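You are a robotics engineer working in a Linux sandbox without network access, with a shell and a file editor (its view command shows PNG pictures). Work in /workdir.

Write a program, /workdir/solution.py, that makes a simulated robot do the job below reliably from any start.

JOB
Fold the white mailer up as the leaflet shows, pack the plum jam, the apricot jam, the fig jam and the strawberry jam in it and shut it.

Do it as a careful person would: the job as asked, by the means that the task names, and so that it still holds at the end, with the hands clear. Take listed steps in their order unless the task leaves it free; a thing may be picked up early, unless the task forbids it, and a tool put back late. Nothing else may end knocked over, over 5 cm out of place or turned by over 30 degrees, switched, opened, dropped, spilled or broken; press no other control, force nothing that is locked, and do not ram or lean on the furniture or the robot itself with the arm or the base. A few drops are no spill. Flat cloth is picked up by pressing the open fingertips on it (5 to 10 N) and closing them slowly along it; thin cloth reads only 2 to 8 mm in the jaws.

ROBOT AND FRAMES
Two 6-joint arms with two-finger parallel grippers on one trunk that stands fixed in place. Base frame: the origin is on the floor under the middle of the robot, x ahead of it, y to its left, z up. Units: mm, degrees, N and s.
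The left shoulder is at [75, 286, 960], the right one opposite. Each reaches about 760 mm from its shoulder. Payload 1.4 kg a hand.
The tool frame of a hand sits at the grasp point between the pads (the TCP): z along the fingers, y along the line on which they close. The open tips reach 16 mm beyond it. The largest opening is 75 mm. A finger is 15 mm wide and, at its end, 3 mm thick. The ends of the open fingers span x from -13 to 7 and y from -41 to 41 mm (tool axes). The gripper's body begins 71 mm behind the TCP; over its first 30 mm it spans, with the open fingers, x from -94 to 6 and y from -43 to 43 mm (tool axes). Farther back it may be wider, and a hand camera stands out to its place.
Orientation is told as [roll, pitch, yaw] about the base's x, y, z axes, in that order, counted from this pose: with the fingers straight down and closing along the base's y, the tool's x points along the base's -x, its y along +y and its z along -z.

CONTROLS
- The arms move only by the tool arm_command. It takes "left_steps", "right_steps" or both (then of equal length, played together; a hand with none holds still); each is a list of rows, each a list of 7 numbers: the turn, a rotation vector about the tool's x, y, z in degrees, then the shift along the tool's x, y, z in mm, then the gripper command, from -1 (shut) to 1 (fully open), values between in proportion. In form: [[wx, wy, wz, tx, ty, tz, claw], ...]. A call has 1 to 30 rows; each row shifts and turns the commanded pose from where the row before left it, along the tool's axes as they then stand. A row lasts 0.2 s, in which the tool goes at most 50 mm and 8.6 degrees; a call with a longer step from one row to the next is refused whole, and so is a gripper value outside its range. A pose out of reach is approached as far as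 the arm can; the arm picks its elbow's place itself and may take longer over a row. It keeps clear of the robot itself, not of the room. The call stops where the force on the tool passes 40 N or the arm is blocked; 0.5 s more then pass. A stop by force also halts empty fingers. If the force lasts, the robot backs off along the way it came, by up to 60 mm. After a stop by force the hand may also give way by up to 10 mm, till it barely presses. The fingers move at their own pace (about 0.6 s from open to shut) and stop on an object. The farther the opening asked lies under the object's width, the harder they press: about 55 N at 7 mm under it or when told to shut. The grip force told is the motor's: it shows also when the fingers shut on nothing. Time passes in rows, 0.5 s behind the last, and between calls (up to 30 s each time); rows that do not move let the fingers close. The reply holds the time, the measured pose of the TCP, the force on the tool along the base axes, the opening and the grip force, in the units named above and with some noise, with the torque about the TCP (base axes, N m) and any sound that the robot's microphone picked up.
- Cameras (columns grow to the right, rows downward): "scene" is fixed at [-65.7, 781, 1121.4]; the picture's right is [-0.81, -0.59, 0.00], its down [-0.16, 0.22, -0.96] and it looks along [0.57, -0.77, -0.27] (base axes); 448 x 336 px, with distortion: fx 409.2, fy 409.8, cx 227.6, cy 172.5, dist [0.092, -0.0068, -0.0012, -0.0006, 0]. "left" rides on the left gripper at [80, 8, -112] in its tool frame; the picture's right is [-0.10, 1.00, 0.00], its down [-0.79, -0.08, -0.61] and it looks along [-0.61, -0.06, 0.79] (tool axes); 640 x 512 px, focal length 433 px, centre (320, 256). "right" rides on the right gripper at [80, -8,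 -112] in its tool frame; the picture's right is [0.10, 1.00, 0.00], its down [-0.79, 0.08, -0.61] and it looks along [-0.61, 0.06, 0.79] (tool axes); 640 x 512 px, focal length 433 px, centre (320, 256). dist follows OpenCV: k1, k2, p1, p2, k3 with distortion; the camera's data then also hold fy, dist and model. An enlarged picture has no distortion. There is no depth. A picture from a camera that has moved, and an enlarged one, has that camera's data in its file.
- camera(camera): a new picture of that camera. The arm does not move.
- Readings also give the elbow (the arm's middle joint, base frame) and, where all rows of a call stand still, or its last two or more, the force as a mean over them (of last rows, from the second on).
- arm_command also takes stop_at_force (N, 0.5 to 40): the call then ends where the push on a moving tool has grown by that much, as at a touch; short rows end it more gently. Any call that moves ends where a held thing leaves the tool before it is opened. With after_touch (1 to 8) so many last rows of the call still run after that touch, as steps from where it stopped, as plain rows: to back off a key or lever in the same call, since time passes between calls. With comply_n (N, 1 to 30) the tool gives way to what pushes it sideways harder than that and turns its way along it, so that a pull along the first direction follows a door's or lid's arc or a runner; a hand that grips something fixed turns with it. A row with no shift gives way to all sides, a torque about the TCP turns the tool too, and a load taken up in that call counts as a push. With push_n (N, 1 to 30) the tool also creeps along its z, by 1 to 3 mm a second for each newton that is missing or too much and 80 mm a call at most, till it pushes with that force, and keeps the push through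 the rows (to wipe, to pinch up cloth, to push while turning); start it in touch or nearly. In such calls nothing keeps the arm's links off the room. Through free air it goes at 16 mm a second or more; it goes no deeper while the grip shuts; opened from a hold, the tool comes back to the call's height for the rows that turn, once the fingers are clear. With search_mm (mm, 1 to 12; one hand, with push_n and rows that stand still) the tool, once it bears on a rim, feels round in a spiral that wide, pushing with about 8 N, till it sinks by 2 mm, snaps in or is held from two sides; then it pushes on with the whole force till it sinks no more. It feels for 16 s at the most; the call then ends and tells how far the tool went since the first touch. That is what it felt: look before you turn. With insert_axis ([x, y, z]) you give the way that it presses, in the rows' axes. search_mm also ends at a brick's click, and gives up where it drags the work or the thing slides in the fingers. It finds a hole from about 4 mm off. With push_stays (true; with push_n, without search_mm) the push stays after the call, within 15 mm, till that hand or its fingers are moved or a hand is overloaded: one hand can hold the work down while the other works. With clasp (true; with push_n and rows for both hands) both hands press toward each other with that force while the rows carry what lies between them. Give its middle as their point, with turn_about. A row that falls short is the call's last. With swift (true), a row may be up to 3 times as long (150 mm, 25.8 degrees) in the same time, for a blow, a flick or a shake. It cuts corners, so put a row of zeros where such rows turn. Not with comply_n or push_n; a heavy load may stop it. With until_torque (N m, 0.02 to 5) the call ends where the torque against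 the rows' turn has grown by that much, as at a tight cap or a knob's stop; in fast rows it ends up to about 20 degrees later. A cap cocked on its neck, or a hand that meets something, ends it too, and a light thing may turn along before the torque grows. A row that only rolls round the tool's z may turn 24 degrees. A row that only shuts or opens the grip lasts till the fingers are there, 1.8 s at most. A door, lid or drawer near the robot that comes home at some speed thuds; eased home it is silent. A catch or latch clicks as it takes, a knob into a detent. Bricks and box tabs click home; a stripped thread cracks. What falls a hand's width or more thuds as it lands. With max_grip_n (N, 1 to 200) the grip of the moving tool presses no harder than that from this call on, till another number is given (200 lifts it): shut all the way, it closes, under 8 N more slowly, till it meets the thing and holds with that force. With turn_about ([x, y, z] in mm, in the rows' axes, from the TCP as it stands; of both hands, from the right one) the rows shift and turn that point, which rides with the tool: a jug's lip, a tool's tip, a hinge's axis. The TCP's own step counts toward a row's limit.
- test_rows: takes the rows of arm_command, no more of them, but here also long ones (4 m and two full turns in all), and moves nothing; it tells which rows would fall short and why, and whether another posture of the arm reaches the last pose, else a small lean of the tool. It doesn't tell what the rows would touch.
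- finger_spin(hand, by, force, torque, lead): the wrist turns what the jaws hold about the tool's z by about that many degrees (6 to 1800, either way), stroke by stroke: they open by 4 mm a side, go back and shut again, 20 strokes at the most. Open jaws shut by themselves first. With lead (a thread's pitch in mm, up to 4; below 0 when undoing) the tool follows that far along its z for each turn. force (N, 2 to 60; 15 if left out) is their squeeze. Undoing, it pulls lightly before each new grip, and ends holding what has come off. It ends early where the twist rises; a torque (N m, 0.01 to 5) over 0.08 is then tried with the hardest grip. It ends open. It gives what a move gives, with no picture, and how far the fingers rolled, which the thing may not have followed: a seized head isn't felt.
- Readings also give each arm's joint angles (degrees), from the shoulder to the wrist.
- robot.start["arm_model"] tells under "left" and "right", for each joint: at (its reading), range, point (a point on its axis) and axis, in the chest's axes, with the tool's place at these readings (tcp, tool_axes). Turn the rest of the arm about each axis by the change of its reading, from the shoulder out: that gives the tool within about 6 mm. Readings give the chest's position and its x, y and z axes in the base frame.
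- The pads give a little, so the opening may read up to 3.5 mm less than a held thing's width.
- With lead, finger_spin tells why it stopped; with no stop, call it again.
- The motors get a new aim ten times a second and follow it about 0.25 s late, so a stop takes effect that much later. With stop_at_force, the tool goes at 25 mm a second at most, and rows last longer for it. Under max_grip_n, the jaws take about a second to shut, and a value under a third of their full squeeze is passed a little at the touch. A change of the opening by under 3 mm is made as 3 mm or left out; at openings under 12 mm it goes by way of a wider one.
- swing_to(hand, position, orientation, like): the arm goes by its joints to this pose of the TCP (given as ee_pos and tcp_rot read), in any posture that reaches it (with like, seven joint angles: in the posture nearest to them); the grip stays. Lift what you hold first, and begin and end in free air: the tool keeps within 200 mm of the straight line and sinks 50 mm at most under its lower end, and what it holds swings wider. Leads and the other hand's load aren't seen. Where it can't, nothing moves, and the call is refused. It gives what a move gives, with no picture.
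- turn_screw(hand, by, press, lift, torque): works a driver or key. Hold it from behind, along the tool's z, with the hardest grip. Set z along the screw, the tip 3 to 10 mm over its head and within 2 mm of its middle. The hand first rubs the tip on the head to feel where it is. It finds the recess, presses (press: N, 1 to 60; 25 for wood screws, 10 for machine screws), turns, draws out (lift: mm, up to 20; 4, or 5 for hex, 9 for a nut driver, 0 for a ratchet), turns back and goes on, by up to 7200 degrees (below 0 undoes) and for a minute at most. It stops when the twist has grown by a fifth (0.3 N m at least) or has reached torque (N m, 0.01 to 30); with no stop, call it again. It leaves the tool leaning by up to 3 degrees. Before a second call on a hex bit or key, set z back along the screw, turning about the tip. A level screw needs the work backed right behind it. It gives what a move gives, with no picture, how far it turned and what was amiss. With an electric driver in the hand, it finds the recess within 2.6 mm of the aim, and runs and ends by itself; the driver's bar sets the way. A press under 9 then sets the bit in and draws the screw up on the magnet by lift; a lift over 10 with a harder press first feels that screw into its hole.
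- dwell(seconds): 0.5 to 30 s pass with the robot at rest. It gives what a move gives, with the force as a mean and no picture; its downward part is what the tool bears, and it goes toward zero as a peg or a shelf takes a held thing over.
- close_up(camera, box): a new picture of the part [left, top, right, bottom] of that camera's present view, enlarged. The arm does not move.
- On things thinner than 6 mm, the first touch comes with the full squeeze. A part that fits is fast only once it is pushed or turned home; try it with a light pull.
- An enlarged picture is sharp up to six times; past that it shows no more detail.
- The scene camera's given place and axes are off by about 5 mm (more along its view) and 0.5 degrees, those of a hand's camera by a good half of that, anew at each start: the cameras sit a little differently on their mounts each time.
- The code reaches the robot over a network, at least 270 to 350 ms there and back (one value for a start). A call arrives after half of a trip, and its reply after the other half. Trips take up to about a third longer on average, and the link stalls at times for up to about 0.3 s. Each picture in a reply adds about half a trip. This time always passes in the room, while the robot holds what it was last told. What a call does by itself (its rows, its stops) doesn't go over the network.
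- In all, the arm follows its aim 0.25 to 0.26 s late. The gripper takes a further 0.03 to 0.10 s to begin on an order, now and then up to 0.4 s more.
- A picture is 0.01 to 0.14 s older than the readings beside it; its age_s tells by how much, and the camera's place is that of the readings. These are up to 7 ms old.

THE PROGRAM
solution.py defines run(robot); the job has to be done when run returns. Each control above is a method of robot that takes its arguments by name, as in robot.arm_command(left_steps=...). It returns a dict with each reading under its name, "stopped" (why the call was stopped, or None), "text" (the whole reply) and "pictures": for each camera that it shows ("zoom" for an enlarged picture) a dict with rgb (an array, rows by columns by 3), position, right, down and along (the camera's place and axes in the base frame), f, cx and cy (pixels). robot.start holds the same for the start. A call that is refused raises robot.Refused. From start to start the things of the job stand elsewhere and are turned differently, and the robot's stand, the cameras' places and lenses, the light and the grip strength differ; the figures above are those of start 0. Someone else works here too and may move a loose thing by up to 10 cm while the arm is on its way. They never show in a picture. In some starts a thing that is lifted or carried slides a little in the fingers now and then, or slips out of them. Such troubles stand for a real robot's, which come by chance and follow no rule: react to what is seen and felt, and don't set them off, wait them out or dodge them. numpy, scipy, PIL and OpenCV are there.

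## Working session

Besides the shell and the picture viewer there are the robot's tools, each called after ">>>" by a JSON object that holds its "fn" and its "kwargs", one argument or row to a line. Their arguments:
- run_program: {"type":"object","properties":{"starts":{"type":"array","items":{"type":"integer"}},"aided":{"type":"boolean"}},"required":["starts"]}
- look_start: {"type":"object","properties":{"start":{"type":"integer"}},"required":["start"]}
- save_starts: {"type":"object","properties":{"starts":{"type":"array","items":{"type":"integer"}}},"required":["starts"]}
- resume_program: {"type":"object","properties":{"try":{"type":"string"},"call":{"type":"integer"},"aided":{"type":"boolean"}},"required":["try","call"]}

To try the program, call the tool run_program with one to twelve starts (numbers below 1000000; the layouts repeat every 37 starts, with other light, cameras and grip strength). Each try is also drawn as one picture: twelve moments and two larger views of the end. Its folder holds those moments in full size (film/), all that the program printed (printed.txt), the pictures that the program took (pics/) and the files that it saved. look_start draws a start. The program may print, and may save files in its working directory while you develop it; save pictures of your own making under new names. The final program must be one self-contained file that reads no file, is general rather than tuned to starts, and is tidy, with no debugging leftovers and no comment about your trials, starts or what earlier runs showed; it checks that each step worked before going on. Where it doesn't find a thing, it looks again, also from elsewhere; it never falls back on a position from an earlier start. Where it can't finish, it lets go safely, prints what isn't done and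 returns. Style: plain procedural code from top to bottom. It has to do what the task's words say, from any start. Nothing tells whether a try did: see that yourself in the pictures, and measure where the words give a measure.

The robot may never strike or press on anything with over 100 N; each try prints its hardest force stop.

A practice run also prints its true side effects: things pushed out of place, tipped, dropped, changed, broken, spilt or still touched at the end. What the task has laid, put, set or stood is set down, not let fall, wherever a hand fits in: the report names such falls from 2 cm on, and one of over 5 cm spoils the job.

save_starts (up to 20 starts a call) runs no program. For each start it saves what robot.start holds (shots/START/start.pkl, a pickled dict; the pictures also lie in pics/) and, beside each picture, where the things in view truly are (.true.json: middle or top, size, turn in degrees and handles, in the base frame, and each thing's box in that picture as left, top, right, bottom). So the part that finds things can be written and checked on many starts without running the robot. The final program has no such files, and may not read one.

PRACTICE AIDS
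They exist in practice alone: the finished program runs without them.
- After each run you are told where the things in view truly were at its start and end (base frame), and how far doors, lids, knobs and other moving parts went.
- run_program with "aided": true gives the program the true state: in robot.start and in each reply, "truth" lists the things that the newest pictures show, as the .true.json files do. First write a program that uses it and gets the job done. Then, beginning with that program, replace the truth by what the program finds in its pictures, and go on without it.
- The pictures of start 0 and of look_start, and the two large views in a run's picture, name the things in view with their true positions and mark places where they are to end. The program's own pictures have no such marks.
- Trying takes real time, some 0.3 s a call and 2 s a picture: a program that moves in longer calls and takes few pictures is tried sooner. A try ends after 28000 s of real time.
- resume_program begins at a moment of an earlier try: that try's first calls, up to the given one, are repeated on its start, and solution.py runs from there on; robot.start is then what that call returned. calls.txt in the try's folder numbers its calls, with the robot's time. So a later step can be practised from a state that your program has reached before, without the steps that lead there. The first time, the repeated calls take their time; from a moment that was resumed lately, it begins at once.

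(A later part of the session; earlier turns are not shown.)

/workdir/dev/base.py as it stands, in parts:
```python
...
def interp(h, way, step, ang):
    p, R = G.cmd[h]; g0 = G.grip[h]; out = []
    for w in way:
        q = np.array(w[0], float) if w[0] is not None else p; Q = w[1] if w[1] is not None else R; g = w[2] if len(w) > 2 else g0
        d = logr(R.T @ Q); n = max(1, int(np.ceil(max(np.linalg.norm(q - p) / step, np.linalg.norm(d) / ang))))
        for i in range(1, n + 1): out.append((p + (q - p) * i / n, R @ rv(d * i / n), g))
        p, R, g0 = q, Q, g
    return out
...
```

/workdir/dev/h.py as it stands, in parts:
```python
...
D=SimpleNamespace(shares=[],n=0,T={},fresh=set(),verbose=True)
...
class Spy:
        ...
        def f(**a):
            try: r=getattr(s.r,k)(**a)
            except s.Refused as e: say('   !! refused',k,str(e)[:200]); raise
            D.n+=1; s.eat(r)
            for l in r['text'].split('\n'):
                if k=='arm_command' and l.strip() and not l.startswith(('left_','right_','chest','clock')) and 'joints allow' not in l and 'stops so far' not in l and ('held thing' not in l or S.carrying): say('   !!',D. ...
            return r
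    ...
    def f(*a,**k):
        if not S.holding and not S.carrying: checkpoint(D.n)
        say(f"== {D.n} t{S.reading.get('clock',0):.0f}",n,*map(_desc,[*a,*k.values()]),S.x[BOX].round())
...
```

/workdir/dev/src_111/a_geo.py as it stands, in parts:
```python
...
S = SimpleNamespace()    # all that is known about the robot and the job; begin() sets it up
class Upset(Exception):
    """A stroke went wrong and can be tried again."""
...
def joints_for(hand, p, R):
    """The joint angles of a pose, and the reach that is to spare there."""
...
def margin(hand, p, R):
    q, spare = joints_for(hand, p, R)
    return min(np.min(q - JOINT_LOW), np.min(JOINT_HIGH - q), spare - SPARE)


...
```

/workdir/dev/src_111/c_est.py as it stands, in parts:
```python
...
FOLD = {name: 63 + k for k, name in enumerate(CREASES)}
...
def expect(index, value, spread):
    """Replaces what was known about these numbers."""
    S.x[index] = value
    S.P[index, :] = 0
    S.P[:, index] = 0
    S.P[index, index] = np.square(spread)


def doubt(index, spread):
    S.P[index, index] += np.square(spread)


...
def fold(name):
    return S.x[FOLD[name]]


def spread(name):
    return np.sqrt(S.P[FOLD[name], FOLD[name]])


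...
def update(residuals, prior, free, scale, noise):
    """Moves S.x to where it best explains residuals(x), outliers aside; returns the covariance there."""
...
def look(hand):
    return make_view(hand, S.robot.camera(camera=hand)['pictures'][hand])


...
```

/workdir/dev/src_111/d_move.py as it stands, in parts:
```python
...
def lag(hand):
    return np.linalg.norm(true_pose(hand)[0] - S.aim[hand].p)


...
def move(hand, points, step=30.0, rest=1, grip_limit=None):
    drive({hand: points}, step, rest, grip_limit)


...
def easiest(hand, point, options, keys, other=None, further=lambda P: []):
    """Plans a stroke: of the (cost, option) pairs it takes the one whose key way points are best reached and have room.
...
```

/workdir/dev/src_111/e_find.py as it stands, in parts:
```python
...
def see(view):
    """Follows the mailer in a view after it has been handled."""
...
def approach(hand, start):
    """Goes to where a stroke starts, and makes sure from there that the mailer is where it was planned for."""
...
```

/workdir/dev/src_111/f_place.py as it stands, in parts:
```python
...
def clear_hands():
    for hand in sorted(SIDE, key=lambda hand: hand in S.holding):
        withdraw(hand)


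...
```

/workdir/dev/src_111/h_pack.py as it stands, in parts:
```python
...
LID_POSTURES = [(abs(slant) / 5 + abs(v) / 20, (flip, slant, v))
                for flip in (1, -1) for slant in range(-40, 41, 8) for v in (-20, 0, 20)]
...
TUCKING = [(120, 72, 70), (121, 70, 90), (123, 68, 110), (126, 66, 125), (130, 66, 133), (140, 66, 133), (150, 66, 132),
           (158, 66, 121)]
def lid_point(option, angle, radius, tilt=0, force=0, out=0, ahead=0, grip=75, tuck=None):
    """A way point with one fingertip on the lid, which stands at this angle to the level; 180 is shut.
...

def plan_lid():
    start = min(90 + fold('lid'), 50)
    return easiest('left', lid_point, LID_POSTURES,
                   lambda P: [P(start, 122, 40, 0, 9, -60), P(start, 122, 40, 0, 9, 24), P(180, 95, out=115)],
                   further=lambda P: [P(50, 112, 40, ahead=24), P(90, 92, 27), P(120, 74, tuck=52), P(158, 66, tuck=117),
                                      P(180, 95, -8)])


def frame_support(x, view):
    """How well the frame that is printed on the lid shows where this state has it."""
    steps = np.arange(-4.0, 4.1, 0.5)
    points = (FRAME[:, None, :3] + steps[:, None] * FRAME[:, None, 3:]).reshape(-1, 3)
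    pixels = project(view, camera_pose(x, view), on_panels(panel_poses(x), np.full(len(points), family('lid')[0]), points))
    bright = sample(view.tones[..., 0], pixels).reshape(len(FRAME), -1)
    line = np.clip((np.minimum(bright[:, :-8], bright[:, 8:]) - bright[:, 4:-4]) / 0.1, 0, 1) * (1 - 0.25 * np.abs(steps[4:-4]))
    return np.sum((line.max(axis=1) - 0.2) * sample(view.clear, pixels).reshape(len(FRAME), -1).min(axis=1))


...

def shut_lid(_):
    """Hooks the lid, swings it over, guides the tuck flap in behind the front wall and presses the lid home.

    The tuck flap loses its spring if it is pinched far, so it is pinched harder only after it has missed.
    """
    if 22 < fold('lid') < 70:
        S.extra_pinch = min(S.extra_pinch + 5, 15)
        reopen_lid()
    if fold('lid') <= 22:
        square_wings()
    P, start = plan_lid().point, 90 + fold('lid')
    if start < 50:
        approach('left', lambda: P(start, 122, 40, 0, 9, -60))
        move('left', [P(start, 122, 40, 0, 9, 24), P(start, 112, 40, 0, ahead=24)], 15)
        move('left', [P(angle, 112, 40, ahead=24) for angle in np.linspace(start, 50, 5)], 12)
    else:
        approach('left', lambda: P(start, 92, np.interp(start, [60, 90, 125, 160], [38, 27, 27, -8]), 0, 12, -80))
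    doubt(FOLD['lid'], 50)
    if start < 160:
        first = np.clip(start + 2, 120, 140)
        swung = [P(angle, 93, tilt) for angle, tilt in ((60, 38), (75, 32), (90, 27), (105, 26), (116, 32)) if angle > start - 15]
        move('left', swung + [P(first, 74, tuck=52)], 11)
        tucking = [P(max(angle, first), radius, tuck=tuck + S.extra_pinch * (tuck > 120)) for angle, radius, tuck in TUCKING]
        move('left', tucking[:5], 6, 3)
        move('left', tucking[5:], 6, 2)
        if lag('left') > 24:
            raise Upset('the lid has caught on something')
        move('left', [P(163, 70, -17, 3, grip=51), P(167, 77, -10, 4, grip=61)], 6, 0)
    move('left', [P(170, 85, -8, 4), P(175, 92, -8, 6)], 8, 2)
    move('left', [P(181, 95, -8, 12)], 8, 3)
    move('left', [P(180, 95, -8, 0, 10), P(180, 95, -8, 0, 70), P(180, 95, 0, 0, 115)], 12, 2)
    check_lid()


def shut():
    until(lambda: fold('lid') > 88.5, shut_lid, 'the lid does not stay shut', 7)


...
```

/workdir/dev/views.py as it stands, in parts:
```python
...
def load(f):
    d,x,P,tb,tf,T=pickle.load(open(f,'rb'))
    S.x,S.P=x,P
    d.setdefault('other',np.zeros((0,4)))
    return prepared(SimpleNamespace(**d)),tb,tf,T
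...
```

```bash
cd /workdir; ls runs/111_start271/ | grep cp_ | tr '\n' ' '; cat > /tmp/t1.py <<'E'
import sys,os,pickle
os.chdir('/tmp')
src=''.join(open(f'/workdir/src/{f}').read() for f in sorted(os.listdir('/workdir/src')) if f.endswith('.py'))
exec(src)
a,b=pickle.load(open('/workdir/runs/111_start271/cp_499.pkl','rb')); vars(S).update(a)
np.set_printoptions(precision=1,suppress=True,linewidth=200)
pl=plan_lid(); print(pl.score,pl.option, fold('lid'))
P=pl.point; start=90+fold('lid')
for ah in (-80,-60,-45,-30,0):
    k=P(start,92,27,0,12,ah); print(ah,margin('left',k.p,k.R),joints_for('left',k.p,k.R))
for c,o in LID_POSTURES:
    if o[2]==0:
        k=lid_point(o,start,92,27,0,12,-80); k2=lid_point(o,158,66,tuck=117);k3=lid_point(o,120,74,tuck=52); print(o,round(margin('left',k.p,k.R)),round(margin('left',k2.p,k2.R)),round(margin('left',k3.p,k3.R)))
E
python3 /tmp/t1.py; grep -n "def margin" -A14 src/a_geo.py; grep -n "def joints_for" -A40 src/a_geo.py
```

```text
cp_102.pkl cp_108.pkl cp_117.pkl cp_128.pkl cp_135.pkl cp_145.pkl cp_154.pkl cp_162.pkl cp_174.pkl cp_183.pkl cp_190.pkl cp_207.pkl cp_216.pkl cp_237.pkl cp_244.pkl cp_313.pkl cp_368.pkl cp_386.pkl cp_406.pkl cp_423.pkl cp_444.pkl cp_464.pkl cp_466.pkl cp_489.pkl cp_497.pkl cp_499.pkl cp_50.pkl cp_501.pkl cp_503.pkl cp_505.pkl cp_507.pkl cp_509.pkl cp_511.pkl cp_513.pkl cp_516.pkl cp_518.pkl cp_52.pkl cp_63.pkl cp_71.pkl cp_78.pkl cp_88.pkl cp_95.pkl -15.0 (1, -40, -20) 9.255895408644188
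-80 -38.19808732610409 (array([  1.5,   9.4, 102.5,  48.2,  46.6, 156.2]), np.float64(147.10195532546481))
-60 -39.70105405626933 (array([  2.6,   8.5, 107.7,  42.8,  47. , 157.7]), np.float64(163.82876476742825))
-45 -40.85002229421488 (array([  3.5,   8.1, 111.4,  38.8,  47.3, 158.9]), np.float64(176.10638972528795))
-30 -42.017096434556635 (array([  4.5,   7.9, 114.9,  34.7,  47.6, 160. ]), np.float64(188.12360222415845))
0 -44.40324729445277 (array([  6.4,   8.2, 121.4,  26.3,  48.4, 162.4]), np.float64(211.24486008265592))
(1, -40, 0) -35 -36 -48
(1, -32, 0) -30 -40 -42
(1, -24, 0) -26 -45 -36
(1, -16, 0) -24 -50 -32
(1, -8, 0) -22 -56 -29
(1, 0, 0) -38 -61 -27
(1, 8, 0) -44 -58 -26
(1, 16, 0) -53 -54 -25
(1, 24, 0) -73 -50 -44
(1, 32, 0) -92 -47 -49
(1, 40, 0) -108 -44 -53
(-1, -40, 0) 27 38 45
(-1, -32, 0) 12 47 44
(-1, -24, 0) -5 57 30
(-1, -16, 0) -24 58 17
(-1, -8, 0) -42 44 3
(-1, 0, 0) -64 31 -13
(-1, 8, 0) -84 17 -29
(-1, 16, 0) -101 2 -41
(-1, 24, 0) -115 -24 -60
(-1, 32, 0) -127 -32 -77
(-1, 40, 0) -136 -55 -91
106:def margin(hand, p, R):
107-    q, spare = joints_for(hand, p, R)
108-    return min(np.min(q - JOINT_LOW), np.min(JOINT_HIGH - q), spare - SPARE)
109-
110-
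111-def chain(hand, q):
112-    """The pose at these joint angles, with each joint's axis and a point on it."""
113-    s = SIDE[hand]
114-    offsets = ([60, 300 * s, 960], [20, 0, 0], [0, 0, 264], [245, 0, 60], [74, 0, 0], [0, 0, 0])
115-    own_axes = ([0, 0, -s], [0, 1, 0], [0, 1, 0], [0, 1, 0], [0, 0, s], [-s, 0, 0])
116-    p, A, points, axes = np.zeros(3), np.eye(3), [], []
117-    for offset, axis, angle in zip(offsets, np.array(own_axes, float), q - [0, 0, 90, 0, 90, 0]):
118-        p = p + A @ offset
119-        points.append(p)
120-        axes.append(A @ axis)
86:def joints_for(hand, p, R):
87-    """The joint angles of a pose, and the reach that is to spare there."""
88-    s = SIDE[hand]
89-    z = R[:, 2]
90-    wrist = p - 166.3 * z - 44.0 * R[:, 0] - [60, 300 * s, 960]
91-    azimuth = np.arctan2(wrist[1], wrist[0])
92-    out = heading(np.degrees(azimuth))
93-    pitch = np.arctan2(-z[2], z @ out)
94-    swing = np.arcsin(np.clip(z @ cross(UP, out), -1, 1))
95-    back = -(out * np.sin(pitch) + UP * np.cos(pitch))
96-    roll = np.arctan2(cross(back, R[:, 0]) @ z, back @ R[:, 0])
97-    r, h = wrist @ out - 20 - 74 * np.cos(pitch), wrist[2] + 74 * np.sin(pitch)
98-    upper, fore = 264.0, 252.24
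99-    d = np.clip(np.hypot(r, h), 30, upper + fore - 1e-6)
100-    shoulder = np.arctan2(r, h) - np.arccos((upper ** 2 + d ** 2 - fore ** 2) / (2 * upper * d))
101-    elbow = np.pi - np.arccos((upper ** 2 + fore ** 2 - d ** 2) / (2 * upper * fore)) + np.arctan2(60, 245)
102-    q = [-s * azimuth, shoulder, elbow, pitch - shoulder - elbow + np.pi / 2, np.pi / 2 + s * swing, -s * roll]
103-    return np.degrees(q), upper + fore - np.hypot(r, h)
104-
105-
106-def margin(hand, p, R):
107-    q, spare = joints_for(hand, p, R)
108-    return min(np.min(q - JOINT_LOW), np.min(JOINT_HIGH - q), spare - SPARE)
109-
110-
111-def chain(hand, q):
112-    """The pose at these joint angles, with each joint's axis and a point on it."""
113-    s = SIDE[hand]
114-    offsets = ([60, 300 * s, 960], [20, 0, 0], [0, 0, 264], [245, 0, 60], [74, 0, 0], [0, 0, 0])
115-    own_axes = ([0, 0, -s], [0, 1, 0], [0, 1, 0], [0, 1, 0], [0, 0, s], [-s, 0, 0])
116-    p, A, points, axes = np.zeros(3), np.eye(3), [], []
117-    for offset, axis, angle in zip(offsets, np.array(own_axes, float), q - [0, 0, 90, 0, 90, 0]):
118-        p = p + A @ offset
119-        points.append(p)
120-        axes.append(A @ axis)
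121-        A = A @ rot(axis * angle)
122-    R = A @ [[0, 0, 1], [0, 1, 0], [-1, 0, 0]]
123-    return p + R @ [44, 0, 166.3], R, np.array(points), np.array(axes)
124-
125-
126-def torques(points, axes, at, force):
```

```bash
cd /workdir; sed -n '/== 3[0-3][0-9] .* latch/,/== 36/p' runs/111_start273/log.txt | cut -c1-200 | head -50; grep -n "def press_wall" -B30 -A90 src/g_fold.py
```

```text
== 332 t933 latch left [399. 205.   3.]
  . 333  l [28. 82. 28.] F [0. 1. 1.] g 15.1 0 feL=90 oL=90 tL=78 iL=101 beL=90 B[401. 205.   4.]
  . 334 jaws l [28. 84. 28.] F [-1.  0.  2.] g 9.4 6 feL=90 oL=90 tL=79 iL=101 beL=90 B[401. 204.   4.]
   !! 335 heard: click, click
  . 335  l [32. 83. 22.] F [-4. -2.  7.] g 9.5 6 feL=90 oL=90 tL=80 iL=100 beL=90 B[403. 204.   4.]
   !! 336 left hand out of reach, approached as far as the arm can: row 1 (row 1: the arm can't take that pose from this posture; short by 0.0 mm and 3.0 degree
  . 336 jaws l [33. 82. 23.] F [-0.  0.  0.] g 14.5 0 feL=90 oL=90 tL=80 iL=99 beL=90 B[403. 204.   4.]
  . 337  l [26. 84. 15.] F [-8. -0. 25.] g 14.3 0 feL=90 oL=90 tL=90 iL=90 beL=90 B[403. 204.   4.]
  . 338  l [22. 84. 14.] F [ 4. -1. 19.] g 14.3 0 feL=90 oL=90 tL=90 iL=90 beL=90 B[403. 204.   4.]
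   !! 339 stopped in row 4 (left hand): the force on the tool passed its limit at 55 N (the readings are from after the stop); the commanded pose is now the mea [-5.8, 0.2, 13.0] [0.8, 0.1, 0.2]
   !! UPSET 339 the arm was stopped in ['close_side', 'latch', 'press_wall', 'move', 'drive']
  . 341  l [ 2. 72. 90.] F [-0.  1. -1.] g 34.3 0 feL=90 oL=90 tL=90 iL=90 beL=90 B[404. 200.   3.]
  . 344  r [ 22. -87.  24.] F [-1. -3.  0.] g 15.0 0 wR=90 lid=-76 iL=90 B[406. 203.   3.]
  . 345  r [ 28. -87.  16.] F [-3.  1.  8.] g 15.0 1 wR=90 lid=-76 iL=90 B[407. 203.   4.]
  . 346  r [ 28. -87.  14.] F [-3. -2. 12.] g 15.0 0 wR=90 lid=-76 iL=90 B[408. 203.   4.]
  . 347  r [ 28. -87.  11.] F [-4.  1. 19.] g 15.0 0 wR=90 lid=-76 iL=90 B[408. 203.   4.]
  . 348  r [ 24. -87.  11.] F [ 2.  1. 17.] g 15.0 0 wR=90 lid=-76 iL=90 B[408. 203.   4.]
  . 349  r [-41. -86.  85.] F [ 1.  3. -2.] g 35.9 0 wR=90 feL=90 tL=90 B[407. 203.   4.]
  fit 350 r [0.69]  moved [-0.  1.  0.] off [-7.  1. -1.] oL=83~3/90?
  fit 355 l [0.79]  moved [-2.  1.  0.] off [-5. -0. -0.] tuck=74~8/68? wL=73~8/71? wR=91~1/90?
  fit 357 l [0.82]  moved [1. 2. 0.] off [-6. -2. -1.] tuck=74~8/68? wL=74~2/71?
== 357 t992 square_wing 1 0 [401. 201.   3.]
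== 357 t992 drag [400 100  52] [401. 201.   3.]
  . 359  l [-57.   0.  88.] F [-3.  2. -0.] g 44.4 0  B[407. 203.   4.]
  fit 360 l [0.69]  moved [-1. -1. -1.] off [-6. -1. -1.] tuck=74~8/68?
  . 361  l [-56.  -1.  23.] F [-0. -0.  2.] g 44.4 0  B[407. 203.   4.]
  . 362  l [-56.  -1.  22.] F [-0.  0.  0.] g 2.6 49  B[409. 203.   4.]
  . 363  l [ -45. -146.   26.] F [-2.  2.  0.] g 2.4 30  B[407. 102.  52.] tilt1 z775.0
  . 364  l [-57.  -0.  89.] F [ 1. -0. -1.] g 43.2 0  B[407. 102.  52.]
  fit 365 l [0.69]  moved [ 1.  0. -1.] off [-8. -2. -0.] tuck=74~8/68?
  fit 370 r [0.81]  moved [-3. -1. -0.] off [-8. -0. -1.] tuck=71~4/68
  . 371  r [111.  85. 104.] F [ 1. -0.  2.] g 40.0 0 wR=90 lid=-76 wL=71 tuck=68 B[407. 102.  52.]
  . 372  r [114.  85. 104.] F [3. 1. 2.] g 2.0 50 wR=90 lid=-73 wL=73 tuck=68 B[407. 102.  52.] tilt2 z774.0
  . 373  r [111.  81. 104.] F [-4. -1. -0.] g 2.0 50 wR=90 lid=-76 wL=90 tuck=68 B[402. 103.  52.] tilt1 z773.0
  fit 375 r [0.78]  moved [-0. -6. -2.] off [-6.  2. -0.] tuck=70~2/68 wL=89~1/89
== 375 t1046 pack [396. 105.  52.]
== 375 t1046 pack_jar 0 [396. 105.  52.]
  . 377  r [-280. -330.   86.] F [ 1. -2. -0.] g 75.0 0 lid=-76 wL=89 tuck=68 B[402. 103.  52.]
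  lid near [ 477.2 -322.1  819. ]
  carry ((34, 20),)
  . 379  r [-281. -330.   25.] F [-0.  0.  1.] g 62.1 0 lid=-76 wL=89 tuck=68 B[402. 103.  52.]
  . 380  r [-281. -331.   24.] F [-1.  2.  1.] g 43.5 30 lid=-76 wL=89 tuck=68 B[402. 103.  52.]
  . 381  r [-281. -332.  103.] F [ 1. -0. -3.] g 43.5 30 lid=-76 wL=89 tuck=68 B[402. 103.  52.]
  . 383  r [ 20.  33. 105.] F [-3.  1. -1.] g 43.5 30 lid=-76 wL=89 B[402. 103.  52.]
  fit 384 r [0.64]  moved [-2.  2.  1.] off [-3.  2. -0.]
  . 385  r [14. 32. 37.] F [-1.  0. -0.] g 43.5 30 lid=-76 wL=89 B[402. 103.  52.]
  . 386  r [29. 31. 37.] F [-3. -0. -1.] g 43.5 30 lid=-76 wL=89 B[402. 103.  52.]
  . 387  r [29. 30. 32.] F [ 1. -0.  0.] g 43.5 30 lid=-76 wL=89 B[402. 103.  52.]
  . 388  r [29. 31. 29.] F [-1.  0. -1.] g 43.5 30 lid=-76 wL=89 B[402. 103.  52.]
  . 389  r [29. 31. 27.] F [-0.  0. -0.] g 43.5 30 lid=-76 wL=89 B[402. 103.  52.]
342-    keys = [(230, 5, 0, 15), (195, 25, 0, 30), (150, 80, 0, 45), (92, 100, 0, 45), (56, 80, 50, 40), (52, 52, 42, 18),
343-            (77, 24, 14), (170, 110, 60, 30)]
344-    return easiest(hand, partial(wall_point, s), [(abs(slant - 25) / 5, slant) for slant in range(10, 41, 5)],
345-                   lambda P: [P(*key) for key in keys],
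346-                   further=lambda P: [palm_point(s, 18, 10, press=25), palm_point(s, 90, 36, 0)])
347-
348-
349-def roll_over(plan):
350-    """Swings the outer wall up and rolls the inner wall over the ears, till the jaws are astride both."""
351-    hand, P, outer = plan.hand, plan.point, ('outer', SIDE[plan.hand])
352-    approach(hand, lambda: P(170, 110, 60, 30))
353-    start = fold(outer)
354-    doubt([FOLD[name, SIDE[hand]] for name in ('outer', 'top', 'inner')], 35)
355-    if start < 20:
356-        move(hand, [P(230, 50, 0, 15), P(230, 12, 0, 15), P(230, 5, 0, 15)], 15, 2)
357-        move(hand, [P(212, 5, 0, 20), P(206, 6, 0, 22)], 8)
358-        arc = [P(88.2 + radius * cos(angle), radius * sin(angle), 0, lean, (-sin(angle), cos(angle)))
359-               for angle, radius, lean in ((8, 114, 26), (14, 110, 32), (22, 104, 38), (30, 100, 45), (45, 100, 45),
360-                                           (60, 100, 45), (75, 100, 45), (88, 100, 45))]
361-        move(hand, arc[:3], 8)
362-        move(hand, arc[3:] + [P(70, 90, 40, 45, (-2, -1))], 10, 0)
363-    else:
364-        move(hand, [P(175, 60, 75, 48, finger=1), P(160, 30, 75, 48, finger=1)], 15)
365-        move(hand, [P(90.2 + 45 * cos(angle), 45 * sin(angle) - 2, 75, 48, finger=1)
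366-                    for angle in np.linspace(max(start - 12, 25), 88, 6)], 10)
367-    move(hand, [P(*key) for key in ((56, 80, 50, 40, (-2, -2)), (50, 68, 48, 30, (-2, -3)), (52, 52, 42, 18, (-2, -3)),
368-                                    (58, 36, 36, 10, (-2, -2)), (64, 26, 29, 5, (-2, -1)))], 8)
369-    move(hand, [P(71, 28, 20), P(76, 33, 13), P(77, 36, 11)], 4, 2)
370-
371-
372:def press_wall(hand, u, grip, presses):
373-    """Bears on the rolled wall harder and harder, rocking a little, till a click is heard that was not heard before."""
374-    clicked = S.clicked
375-    try:
376-        for k, press in enumerate(presses):
377-            move(hand, [palm_point(SIDE[hand], 19, grip, u + 3 * (-1) ** k * (press > 12), press)], 5, 2)
378-            if S.clicked != clicked or felt(hand) > 32 or gap(hand) < 8.45:
379-                break
380-    except Upset:
381-        pass
382-
383-
384-def latch(hand):
385-    """Pinches the rolled wall just so far that its tabs are over their slots, and presses it home.
386-
387-    Where the tabs have caught on the floor short of the slots, the jaws comb the inner wall up to free them.
388-    """
389-    W, pinch = partial(palm_point, SIDE[hand]), 8.6
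390-    for u in (30, 26, 34, 30, 24, 36, 30, 26, 34):
391-        move(hand, [W(30, 14, u)], 6, 2, 200)
392-        if not S.clicked:
393-            set_jaws(hand, pinch)
394-            if gap(hand) > 10.6:
395-                move(hand, [W(30, 22, u), W(24, 22, u), W(30, 15, u), W(40, pinch, u)], 4, 5)
396-            miss = gap(hand) - 9.5
397-            if -0.5 < miss < 0.7:
398-                press_wall(hand, u, pinch, (4, 10, 16, 21, 25, 28, 30, 30, 32))
399-            pinch -= np.clip(miss, -0.7, 0.7)
400-            set_jaws(hand, 14)
401-        if S.clicked:
402-            press_wall(hand, u, 14, (12, 22, 28, 28))
403-            break
404-    move(hand, [W(22, 14, 30), W(24, 20, 30), W(26, 30, 30), W(45, 36, 20), W(90, 36, 0)], 10)
405-
406-
407-def plan_wall_grip(hand, worker):
408-    """Plans how a hand holds the mailer by the finished side wall, tilted a little to keep the other side down."""
409-    def point(slant, back, grip, shut=False):
410-        result = wall_point(SIDE[hand], slant, 85, 26 + back * cos(slant), grip, -1.5, (0, -4 * shut), 25 - back * sin(slant), 0)
411-        result.shut = shut
412-        return result
413-
414-    return easiest(hand, point, [(abs(slant - 42) / 5, slant) for slant in range(22, 51, 4)], lambda P: [P(90, 36)], worker,
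415-                   lambda P: [P(0, 10), palm_point(SIDE[hand], 18, 14, 30, 25)])
416-
417-
418-def grip_wall(plan):
419-    hand, P = plan.hand, plan.point
420-    approach(hand, lambda: P(90, 36))
421-    move(hand, [P(0, 36)], 12)
422-    move(hand, [P(0, 9, True)], 12, 5, 25)
423-    if not 5 < gap(hand) < 14:
424-        raise Upset('the jaws missed the side wall')
425-    S.holding[hand] = S.aim[hand]
426-
427-
428-def release_wall(plan):
429-    """The grip lifts the wall's top a little, so the palm presses it home again before the hand leaves."""
430-    hand, P = plan.hand, plan.point
431-    S.holding.pop(hand)
432-    move(hand, [P(0, 14)], 12, 4, 200)
433-    press_wall(hand, 30, 14, (4, 12, 18, 21))
434-    move(hand, [palm_point(SIDE[hand], 22, 14, 30), P(0, 36), P(0, 36), P(90, 36)], 12)
435-
436-
437-def plan_side(hand):
438-    plans = [plan_roll(hand)]
439-    for wall in ('back', 'front'):
440-        if plans[-1].score <= -15:
441-            return plans[-1]
442-        plans.append(plan_ear(hand, wall))
443-    plan = SimpleNamespace(score=min(plan.score for plan in plans), bulk=np.vstack([plan.bulk for plan in plans]))
444-    if hand == 'left':
445-        return with_holder(plan, plan_wall_grip('right', plan.bulk))
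446-    options = [(abs(lean - 25) / 8 + abs(yaw) / 10, ((0, v), flip + yaw, yaw - 90, lean))
447-               for v in (62, 50) for flip in (90, -90) for yaw in (0, -15, 15, -30, 30) for lean in (5, 15, 25, 35, 42)]
448-    return with_holder(plan, plan_hold('left', options, 50, 22, plan.bulk))
449-
450-
451-def close_side(hand, _):
452-    """Folds the two ears of the hand's own side in and locks the side wall over them, while the other hand holds the mailer."""
453-    s, other = SIDE[hand], OTHER[hand]
454-    holder = placed_for((390, 150, 10) if s > 0 else (390, 195, 0), lambda: plan_side(hand), 30).holder
455-    (grip_wall if s > 0 else hold_down)(holder)
456-    for _ in range(5):
457-        walls = [wall for wall in ('front', 'back') if fold((wall + ' ear', s)) < 84]
458-        if not walls or fold(('outer', s)) > 20:
459-            break
460-        fold_ear(plan_ear(hand, walls[0]))
461-    else:
462-        raise Upset('an ear does not stay in')
```

```bash
cd /workdir; sed -n 1,72p src/e_find.py; cat src/c_est.py
```

```text
# ---------------------------------------------------------------- finding things

JAR_TOP = TABLE + 52
LID_RADIUS = 18.8
YELLOW = np.array([-0.7, 1, -0.3])
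# Marks on a jar's outline: how far toward the lid, the radius, the angle from the side that faces the eye, and whether on a rim.
JAR_MARKS = np.array([(*ring, angle, 1) for ring in ((23, LID_RADIUS), (12.8, 19), (-21, 19.5)) for angle in range(-72, 73, 16)]
                     + [(23, LID_RADIUS, angle, 1) for angle in range(116, 245, 16)]
                     + [(along, 21.5 if along < 10 else LID_RADIUS, angle, 0)
                        for along in range(-16, 21, 4) for angle in (-90, 90)])
SEATS = [(29, 32), (29, -32), (-22, 32), (-22, -32)]
LIKELY = [(420, 200), (420, 320), (400, 70), (520, 200), (320, 200)]
SURVEY = [(0, 0, 15, 310), (70, 0, 20, 290), (-70, 0, 20, 290), (0, 0, 35, 290), (60, 80, 25, 290), (-60, -80, 25, 290),
          (0, 0, 0, 330)]


def vantage(hand, target, yaw, toward, lean, distance):
    """The way point from which the camera sees the target just beyond the fingertips, or nearly; angles count from outward."""
    azimuth = outward(hand, target)
    R = tool_axes(azimuth + yaw, azimuth + toward, lean)
    for nearer in range(0, 160, 20):
        p = target - nearer * heading(azimuth) - R @ (np.array([80, 0, -111]) + distance * np.array([-0.44, 0, 0.9]))
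        if margin(hand, p, R) > 6 and room(hand, aim((p, R), 75), card_points(S.x), other_hand(hand), 0) > 15:
            return aim((p, R), 75)
    return None


def views_of(hand, target, postures):
    """Takes a picture of the target from each of these postures that can be had."""
    for posture in postures:
        point = vantage(hand, target, *posture)
        if point is not None:
            go(hand, point, rest=2)
            yield look(hand)


def follow(view):
    """Fits a view near the estimate, or farther off in case the mailer has been moved.

    With the elbow nearly straight the camera's place is too uncertain for that.
    """
    return view.q[2] > 35 and best_fit(view, [(S.x[BOX], 20, 6), (S.x[BOX], 60, 12), (S.x[BOX], 135, 30)])


def see(view):
    """Follows the mailer in a view after it has been handled."""
    doubt(BOX, (4, 4, 1.5))
    for name, k in FOLD.items():
        if abs(fold(name)) > 10 and name not in S.locked:
            S.P[k, k] = max(S.P[k, k], 2.5 ** 2)
    return follow(view)


def survey(hand, names=()):
    """Looks from above, and then from elsewhere, till the mailer and the angles of these creases have been seen."""
    if OTHER[hand] not in S.holding:
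        park(OTHER[hand])
    for view in views_of(hand, world([40, 0, 20]), SURVEY):
        if see(view) and all(spread(name) < 5 for name in names):
            return
    raise Upset('the mailer cannot be made out')


def check(hand, angles, give_or_take=30):
    """Sees what a stroke has made of these creases, which should now be near these angles."""
    for name, angle in angles.items():
        expect(FOLD[name], angle, give_or_take)
    if not see(look(hand)) or any(spread(name) > 5 for name in angles):
        survey(hand, angles)


def approach(hand, start):
# ---------------------------------------------------------------- what is known, and how well
# One vector S.x with its covariance S.P holds, for each arm, how the true joints differ from their readings and
# how the camera sits; then the mailer's place on the table and the angle of each crease.

OFFSET, FLEX, SLACK, LAG, PLAY, MOUNT = (np.arange(a, b) for a, b in ((0, 6), (6, 10), (10, 12), (12, 18), (18, 24), (24, 30)))
ARM = {'left': np.arange(30), 'right': 30 + np.arange(30)}
BOX = 60 + np.arange(3)
FOLD = {name: 63 + k for k, name in enumerate(CREASES)}
PLAY_SPREAD = 0.22
ARM_SPREAD = np.r_[[1.5, 2, 2, 2, 2, 2], [0.15, 0.3, 0.6, 0.6], [0.4, 0.4], [0.25] + [0.1] * 5, [PLAY_SPREAD] * 6,
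                   [2.5, 2, 3, 0.3, 0.3, 0.3]]


def begin_estimate():
    S.x = np.zeros(63 + len(CREASES))
    S.x[BOX] = 420, 200, 0
    S.P = np.diag(np.r_[ARM_SPREAD, ARM_SPREAD, [200, 200, 90], np.zeros(len(CREASES))] ** 2)


def expect(index, value, spread):
    """Replaces what was known about these numbers."""
    S.x[index] = value
    S.P[index, :] = 0
    S.P[:, index] = 0
    S.P[index, index] = np.square(spread)


def doubt(index, spread):
    S.P[index, index] += np.square(spread)


def folds(x):
    return {name: x[k] for name, k in FOLD.items()}


def fold(name):
    return S.x[FOLD[name]]


def spread(name):
    return np.sqrt(S.P[FOLD[name], FOLD[name]])


def box_frame(x):
    return np.array([*x[BOX[:2]], TABLE]), rot(x[BOX[2]] * UP)


def world(point):
    origin, A = box_frame(S.x)
    return origin + np.asarray(point, float) @ A.T


def joint_error(x, hand, load, way):
    """True minus read joint angles, under these gravity torques and after moving this way."""
    a = x[ARM[hand]]
    return (a[OFFSET] + a[PLAY] + a[LAG] * way + np.r_[0, a[FLEX], 0] * load
            + np.r_[0, 0, 0, a[SLACK], 0] * np.tanh(load / 0.1))


def read_joints(hand):
    roll, pitch, yaw = S.reading[hand + '_tcp_rot']
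    R = rot([0, 0, yaw]) @ rot([0, pitch, 0]) @ rot([roll, 0, 0]) @ tool_axes(0)
    return joints_for(hand, np.array(S.reading[hand + '_ee_pos'], float), R)[0]


def true_pose(hand):
    q = read_joints(hand)
    return chain(hand, q + joint_error(S.x, hand, gravity(hand, q), S.way[hand]))[:2]


def fingertips(hand):
    p, R = true_pose(hand)
    return p + TIP * R[:, 2]


def gap(hand):
    return S.reading[hand + '_finger_gap']


def update(residuals, prior, free, scale, noise):
    """Moves S.x to where it best explains residuals(x), outliers aside; returns the covariance there."""
    mean, P = prior
    free = free[np.diag(P)[free] > 1e-8]
    for _ in range(2):
        r = residuals(S.x)
        J = np.zeros((len(r), len(mean)))
        for k in free:
            x = S.x.copy()
            x[k] += 0.01
            J[:, k] = (residuals(x) - r) / 0.01
        weighted = J.T / (noise ** 2 * (1 + (r / scale) ** 2))
        posterior = np.linalg.solve(np.eye(len(mean)) + P @ weighted @ J, P)
        S.x = mean + posterior @ weighted @ (J @ (S.x - mean) - r)
    return (posterior + posterior.T) / 2


# ---------------------------------------------------------------- pictures

FINGER = np.array([(x, y, z) for z, back, thick in ((16, -4, 3), (-11, -23, 7), (-37, -42, 18), (-51, -58, 25), (-62, -75, 25))
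                   for x in (back, 6) for y in (0, thick)], float)


def camera_mount(x, hand):
    """The camera's place and its right, down and along axes in the tool's frame."""
    s = SIDE[hand]
    along = np.array([-0.6095, -0.0597 * s, 0.7906])
    right = np.array([-0.0975 * s, 0.9952, 0.0])
    a = x[ARM[hand]][MOUNT]
    return a[:3] + [80, 7.85 * s, -111.45], rot(a[3:]) @ np.column_stack([right, np.cross(along, right), along])


def camera_pose(x, view):
    p, R = chain(view.hand, view.q + joint_error(x, view.hand, view.load, view.way))[:2]
    place, axes = camera_mount(x, view.hand)
    return p + R @ place, R @ axes


def project(view, camera, points):
    local = (points - camera[0]) @ camera[1]
    return view.centre + view.f * local[..., :2] / np.maximum(local[..., 2:], 1.0)


def rays(view, camera, pixels):
    flat = (pixels - view.centre) / view.f
    return np.concatenate([flat, np.ones_like(flat[..., :1])], axis=-1) @ camera[1].T


def sample(image, pixels):
    """The image's values at these pixels, zero beyond its border."""
    pixels = np.float32(pixels)
    if not len(pixels):
        return np.zeros(pixels.shape[:-1] + image.shape[2:])
    values = cv2.remap(image, pixels.reshape(len(pixels), -1, 2), None, cv2.INTER_LINEAR)
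    return values.reshape(pixels.shape[:-1] + image.shape[2:])


def make_view(hand, picture):
    """A hand camera's picture with the state of the arms."""
    q, other = read_joints(hand), OTHER[hand]
    return prepared(SimpleNamespace(hand=hand, q=q, load=gravity(hand, q), way=S.way[hand].copy(), gap=gap(hand),
                                    rgb=picture['rgb'], f=picture['f'], centre=np.array([picture['cx'], picture['cy']]) - 0.5,
                                    other=bulk(other, *true_pose(other), gap(other))))


def prepared(view):
    """Adds to a view where neither hand hides anything, and its log brightness and warmth."""
    view.clear = np.ones(view.rgb.shape[:2], np.float32)
    view.clear[385:] = 0
    for s in (1, -1):
        finger = project(view, camera_mount(S.x, view.hand), (FINGER + [0, view.gap / 2, 0]) * [1, s, 1])
        for k in range(0, len(FINGER) - 4, 4):
            cv2.fillConvexPoly(view.clear, cv2.convexHull(np.int32(finger[k:k + 8])), 0)
    camera = camera_pose(S.x, view)
    for ball, pixel in zip(view.other, project(view, camera, view.other[:, :3])):
        depth = (ball[:3] - camera[0]) @ camera[1][:, 2]
        if depth > 40:
            cv2.circle(view.clear, np.int32(pixel).tolist(), int((ball[3] + 4) * view.f / depth), 0, -1)
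    view.clear = cv2.erode(view.clear, np.ones((15, 15)), borderValue=0)
    logs = np.log(cv2.GaussianBlur(view.rgb.astype(np.float32), (0, 0), 0.7) + 12)
    bright = logs.mean(axis=2)
    view.tones = np.dstack([bright - np.percentile(bright[:385], 92), logs[..., 0] - logs[..., 2]])
    return view


def look(hand):
    return make_view(hand, S.robot.camera(camera=hand)['pictures'][hand])


def fit_fingertips(views):
    """Finds how the camera sits on its gripper from where the open fingertips show in these views."""
    view = views[0]
    grey = np.percentile([v.rgb.mean(axis=2) for v in views], 70, axis=0).astype(np.float32)
    tips = np.array([[5.7, s * (view.gap / 2 + 2), 15.6] for s in (1, -1)])
    seen = []
    for u, v in np.int32(project(view, camera_mount(S.x, view.hand), tips)) - 25:
        patch = cv2.resize(grey[v:v + 60, u:u + 50], None, fx=4, fy=4)
        dark = patch < (np.percentile(patch[-30:], 10) + np.median(patch[:40])) / 2
        labels = cv2.connectedComponents(np.uint8(dark))[1]
        rows, columns = np.nonzero(labels == np.bincount(labels[-8:][dark[-8:]], minlength=1).argmax())
        seen.append([u + columns[rows < rows.min() + 10].mean() / 4 - 0.4, v + rows.min() / 4 - 0.5])
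    S.P = update(lambda x: (project(view, camera_mount(x, view.hand), tips) - seen).ravel(),
                 (S.x, S.P), ARM[view.hand][MOUNT], 25, 1.0)


def panel_poses(x):
    origin, A = box_frame(x)
    frames = panel_frames(folds(x))
    return np.array([A @ frames[name][0] for name in PANELS]), np.array([origin + A @ frames[name][1] for name in PANELS])


def on_panels(poses, panel, points):
    return np.einsum('nij,nj->ni', poses[0][panel], points) + poses[1][panel]


def first_panel(poses, eye, directions):
    """For each ray the number of the panel that it meets first, or -1, and how far along the ray that is."""
    starts = np.einsum('kj,kji->ki', eye - poses[1], poses[0])[:, None]
    along = directions @ poses[0]
    depth = -starts[..., 2] / np.where(np.abs(along[..., 2]) < 1e-9, 1e-9, along[..., 2])
    cell = np.int32(np.clip((starts[..., :2] + depth[..., None] * along[..., :2] + [130.25, 230.25]) * 2, 0, [859, 919]))
    depth[(RASTER[cell[..., 1], cell[..., 0]] != np.arange(len(PANELS))[:, None]) | (depth < 0)] = np.inf
    return np.where(np.isfinite(depth.min(axis=0)), depth.argmin(axis=0), -1), depth.min(axis=0)


def outline(x, view, whole=False):
    """The places where the view should show white card end, at the table or at a brown cut edge.

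    Each has its panel, its point there, its pixel and the picture's direction away from the white.
    With whole, those that the gripper hides or that lie beyond the picture are kept.
    """
    camera, poses = camera_pose(x, view), panel_poses(x)
    panel, cut = EDGES[:, 0].astype(int), EDGES[:, 5] > 0
    facing = np.sign(np.sum((camera[0] - poses[1]) * poses[0][:, :, 2], axis=1))
    near = np.c_[EDGES[:, 1:3], facing[panel] * CARD / 2]
    far, outward = near * [1, 1, -1], np.c_[EDGES[:, 3:5], np.zeros(len(EDGES))]

    def pixels(points):
        return project(view, camera, on_panels(poses, panel, points))

    def first(at):
        return first_panel(poses, camera[0], rays(view, camera, at))

    at, behind = pixels(near), pixels(far)
    normal = (pixels(near + np.cross(outward, UP)) - at)[:, ::-1] * [1, -1]
    normal /= np.linalg.norm(normal, axis=1, keepdims=True) + 1e-9
    normal *= np.sign(np.sum(normal * (pixels(near + outward) - at), axis=1, keepdims=True))
    stripe = cut & (np.sum((behind - at) * normal, axis=1) > 1.5)
    depth = (on_panels(poses, panel, near) - camera[0]) @ camera[1][:, 2]
    middle = (at + behind) / 2
    shown = (depth > 30) & (first(middle)[1] > depth - 1.5)
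    inside = first(middle - 4 * normal)[0]
    outside, outside_depth = first(np.where(stripe[:, None], behind, middle) + 4 * normal)
    own = shown & (inside == panel) & (stripe & (outside_depth > depth - 6) | (outside < 0))
    beyond = shown & stripe & (outside >= 0) & (outside_depth > depth + 6)
    panel, points = np.r_[panel[own], panel[beyond]], np.r_[near[own], far[beyond]]
    at, normal = np.r_[at[own], behind[beyond]], np.r_[normal[own], -normal[beyond]]
    use = whole | (sample(view.clear, at) > 0.99)
    return SimpleNamespace(panel=panel[use], points=points[use], at=at[use], normal=normal[use])


def contrast(view, at, normal):
    """How much the picture turns from white to brown or dark across these places; 1 is a clear edge."""
    (bright, warm), (bright_out, warm_out) = (np.moveaxis(sample(view.tones, at + d * normal), -1, 0) for d in (-1.5, 1.5))
    white = (np.clip((0.55 - np.minimum(warm, sample(view.tones, at - 3.5 * normal)[..., 1])) / 0.2, 0, 1)
             * np.clip((bright + 1.3) / 0.4, 0, 1))
    return white * np.maximum((warm_out - warm) / 0.25 + np.clip(bright - bright_out - 0.1, 0, 0.5), 0)


def contrast_along(view, edges, steps):
    normal = edges.normal[:, None]
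    return contrast(view, edges.at[:, None] + steps[:, None] * normal, normal)


def support(x, view):
    """How well the view bears this state out: outline that shows counts for it, outline that does not against it."""
    edges = outline(x, view)
    if not len(edges.at):
        return 0.0
    steps = np.arange(-3.0, 3.1)
    return np.sum((np.minimum(contrast_along(view, edges, steps), 1) * (1 - 0.1 * np.abs(steps))).max(axis=1) - 0.35)


def search_pose(view, span, turn):
    """The mailer's pose, within span and turn of the estimate, whose outline the view shows best."""
    camera, edges = camera_pose(S.x, view), outline(S.x, view, whole=True)
    origin = box_frame(S.x)[0]
    points = on_panels(panel_poses(S.x), edges.panel, edges.points) - origin
    bins = np.degrees(np.arctan2(edges.normal[:, 1], edges.normal[:, 0]))
    pixels = np.dstack(np.meshgrid(np.arange(0.0, 640), np.arange(0.0, 386)))
    maps = [np.minimum(contrast(view, pixels, heading(a)[:2]), 1) * view.clear[:386] for a in range(0, 360, 30)]
    best = np.zeros(3)
    for cell, spans, turns in ((span / 9, span, turn), (span / 30, span / 6, min(span / 15, turn))):
        blur = int(cell * view.f / np.linalg.norm(origin - camera[0])) // 2 * 2 + 3
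        wide = np.pad([(cv2.blur(cv2.dilate(m, np.ones((blur, blur))), (blur, blur)) - 0.35) * view.clear[:386] for m in maps],
                      ((0, 0), (1, 1), (1, 1)))
        shifts = best[:2] + np.reshape(np.meshgrid(*[np.arange(-spans, spans + 0.01, cell)] * 2), (2, -1)).T
        results = []
        for angle in best[2] + np.linspace(-turns, turns, 2 * int(turns / cell * 2.5) + 1):
            at = project(view, camera, origin + points @ rot(angle * UP).T + np.c_[shifts, np.zeros(len(shifts))][:, None])
            at = np.int32(np.clip(at + 1.5, 0, [641, 387]))
            scores = wide[np.int32(np.round((bins - angle) / 30)) % 12, at[..., 1], at[..., 0]].sum(axis=1)
            scores -= 6 * (np.sum(shifts ** 2, axis=1) / span ** 2 + (angle / turn) ** 2)
            results.append((scores.max(), *shifts[scores.argmax()], angle))
        best = np.array(max(results)[1:])
    return S.x[BOX] + best


def search_fold(view, k, mean, spread):
    """The angle of one crease that the view bears out best."""
    def score(angle):
        x = S.x.copy()
        x[k] = angle
        return support(x, view) - ((angle - mean) / spread) ** 2

    angles = mean + np.linspace(-3 * spread, 3 * spread, 2 * int(1.2 * spread) + 1)
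    return max(np.unique(np.clip(angles, -85, 92 if k == FOLD['lid'] else 115)), key=score)


def match_edges(view, reach):
    """Finds the mailer's outline within reach pixels of where it should be."""
    edges = outline(S.x, view)
    edges.tried = edges.panel
    if len(edges.at) < 15:
        return None
    steps = np.arange(-reach - 0.5, reach + 0.51, 0.5)
    line = contrast_along(view, edges, steps)
    k, rows = (np.minimum(line, 1.5) + 0.1 * line - 0.3 * np.abs(steps) / reach)[:, 1:-1].argmax(axis=1) + 1, np.arange(len(line))
    before, peak, after = line[rows, k - 1], line[rows, k], line[rows, k + 1]
    offset = steps[k] + 0.25 * np.clip((before - after) / np.minimum(before - 2 * peak + after, -1e-6), -2, 2)
    edges.at += offset[:, None] * edges.normal
    for name in ('panel', 'points', 'at', 'normal'):
        setattr(edges, name, getattr(edges, name)[peak > 0.35])
    return edges if len(edges.at) >= 12 else None


def edge_residuals(x, view, edges):
    at = project(view, camera_pose(x, view), on_panels(panel_poses(x), edges.panel, edges.points))
    return np.sum((at - edges.at) * edges.normal, axis=1)


def jump_to(view, pose, free):
    """Moves the estimate till the view shows the mailer as at this pose; returns the prior that goes with that.

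    Where the errors of the arm cannot explain so long a jump, the mailer has been moved.
    """
    corners = np.array([[u, v, z] for u in (-80, 120) for v in (-120, 120) for z in (0.0, 60.0)])

    def corner_places(x):
        (origin, A), (eye, axes) = box_frame(x), camera_pose(x, view)
        return ((origin + corners @ A.T - eye) @ axes).ravel()

    mean, P = S.x, S.P.copy()
    found = mean.copy()
    found[BOX] = pose
    for moved in (False, True):
        S.x = found
        P[BOX, BOX] += moved * np.square([60.0, 60.0, 15.0])
        update(lambda x: corner_places(x) - corner_places(found), (mean, P), free, 1e3, 2.0)
        jump = (S.x - mean)[free]
        if jump @ np.linalg.pinv(P[np.ix_(free, free)]) @ jump < 25:
            break
    return mean, P


def fit_view(view, span=20.0, turn=6.0):
    """Refines the estimate by one view, searching within span and turn of it.

    Returns the share of the outline in view that fits. A crease that was in doubt stays so unless its panel fits.
    """
    free = np.r_[ARM[view.hand], BOX, list(FOLD.values())]
    unsure = [name for name in CREASES if spread(name) > 3]
    rough = bool(np.diag(S.P)[ARM[view.hand][OFFSET]][3:].sum() > 9)
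    mean, P = prior = jump_to(view, search_pose(view, span, turn), free)
    for reach in (30, 24, 18, 14) * rough + (10, 6, 3):
        edges = match_edges(view, reach)
        if edges is None:
            return 0.0
        S.P = update(lambda x: edge_residuals(x, view, edges), prior, free, max(reach / 3, 1.2), max(reach / 2, 2.5))
        for k in [FOLD[name] for name in unsure if reach == 10]:
            S.x[k] = search_fold(view, k, mean[k], np.sqrt(P[k, k]))
    fitting = edges.panel[np.abs(edge_residuals(S.x, view, edges)) < 2]
    for name in unsure:
        k = FOLD[name]
        if np.isin(fitting, family(name)).sum() < max(5, 0.4 * np.isin(edges.tried, family(name)).sum()):
            expect(k, mean[k], np.sqrt(P[k, k]))
    return len(fitting) / max(len(edges.tried), 40)


def best_fit(view, searches):
    """Fits a view by one (start, span, turn) after another till it fits well, and tells whether it does.

    The wider a search is, the better its fit has to be to count.
    """
    x, P = S.x, S.P
    best = (0.4, x, P)
    for start, span, turn in searches:
        S.x, S.P = x.copy(), P.copy()
        S.x[BOX] = start
        share = fit_view(view, span, turn)
        if share > best[0] + 0.17 * (span > 20):
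            best = (share, S.x, S.P)
        if best[0] > 0.6:
            break
    S.x, S.P = best[1:]
    return S.x is not x
```

```bash
cd /workdir; python3 - <<'E'
s=open('src/h_pack.py').read()
old=s[s.index("def plan_lid():"):s.index("def frame_support")]
new='''def behind_lid(P):
    """The way points that bring a fingertip behind the lid, whether that lies back or stands."""
    start = 90 + fold('lid')
    if start < 50:
        return [P(start, 122, 40, 0, 9, -60), P(start, 122, 40, 0, 9, 24)]
    return [P(start, 92, np.interp(start, [60, 90, 125, 160], [38, 27, 27, -8]), 0, 12, -70)]


def plan_lid():
    return easiest('left', lid_point, LID_POSTURES, behind_lid,
                   further=lambda P: [P(50, 112, 40, ahead=24), P(90, 92, 27), P(120, 74, tuck=52), P(158, 66, tuck=117),
                                      P(180, 95, -8), P(180, 95, out=115)])


'''
s=s.replace(old,new)
old=s[s.index("    P, start = plan_lid().point"):s.index("        move('left', [P(163, 70")]
new='''    P, start = plan_lid().point, 90 + fold('lid')
    approach('left', lambda: behind_lid(P)[0])
    if start < 50:
        move('left', [P(start, 122, 40, 0, 9, 24), P(start, 112, 40, 0, ahead=24)], 15)
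        move('left', [P(angle, 112, 40, ahead=24) for angle in np.linspace(start, 50, 5)], 12)
    doubt(FOLD['lid'], 50)
    if start < 160:
        first = np.clip(start + 2, 120, 140)
        swung = [P(angle, 93, tilt) for angle, tilt in ((60, 38), (75, 32), (90, 27), (105, 26), (116, 32)) if angle > start - 15]
        move('left', swung + [P(first, 74, tuck=52)], 11)
        tuck_in(P, first)
'''
s=s.replace(old,new)
s=s.replace('''def shut_lid(_):''','''def tuck_in(P, first):
    """Pinches the tuck flap in, harder if it is seen to have given too little, and lowers it behind the front wall."""
    def way(extra):
        return [P(max(angle, first), radius, tuck=tuck + extra * (tuck > 120)) for angle, radius, tuck in TUCKING]

    extra = S.extra_pinch
    move('left', way(extra)[:5], 6, 3)
    for _ in range(2):
        known = S.x.copy(), S.P.copy()
        expect(FOLD['lid'], first - 72, 5)
        expect(FOLD['tuck'], 112, 9)
        seen = see(look('left')) and spread('tuck') < 5
        lack = 118 - fold('tuck')
        S.x, S.P = known
        if not seen or lack < 5:
            break
        extra = min(extra + 0.6 * lack, 18)
        move('left', way(extra)[4:5], 6, 5)
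    move('left', way(extra)[5:], 6, 2)
    if lag('left') > 24:
        raise Upset('the lid has caught on something')


def shut_lid(_):''')
open('src/h_pack.py','w').write(s)
E
cat > dev/j.py <<'E'
BATCHES=['109','111']
def job():
    D.zlog=200
    shut()
    clear_hands()
E
dev/mk.sh dev/r.py dev/j.py; for r in 111_start271 109_start255 111_start274 111_start272 109_start251 109_start256; do echo $r $(grep -m1 'shut_lid 0' runs/$r/log.txt); done
```

```text
111_start271 == 466 t1229 shut_lid 0 [402. 114. 49.]
109_start255 == 459 t1241 shut_lid 0 [394. 101. 53.]
111_start274 == 436 t1171 shut_lid 0 [398. 108. 52.]
111_start272 == 438 t1182 shut_lid 0 [436. 84. 51.]
109_start251 == 470 t1232 shut_lid 0 [402. 112. 51.]
109_start256 == 458 t1210 shut_lid 0 [407. 87. 55.]
```

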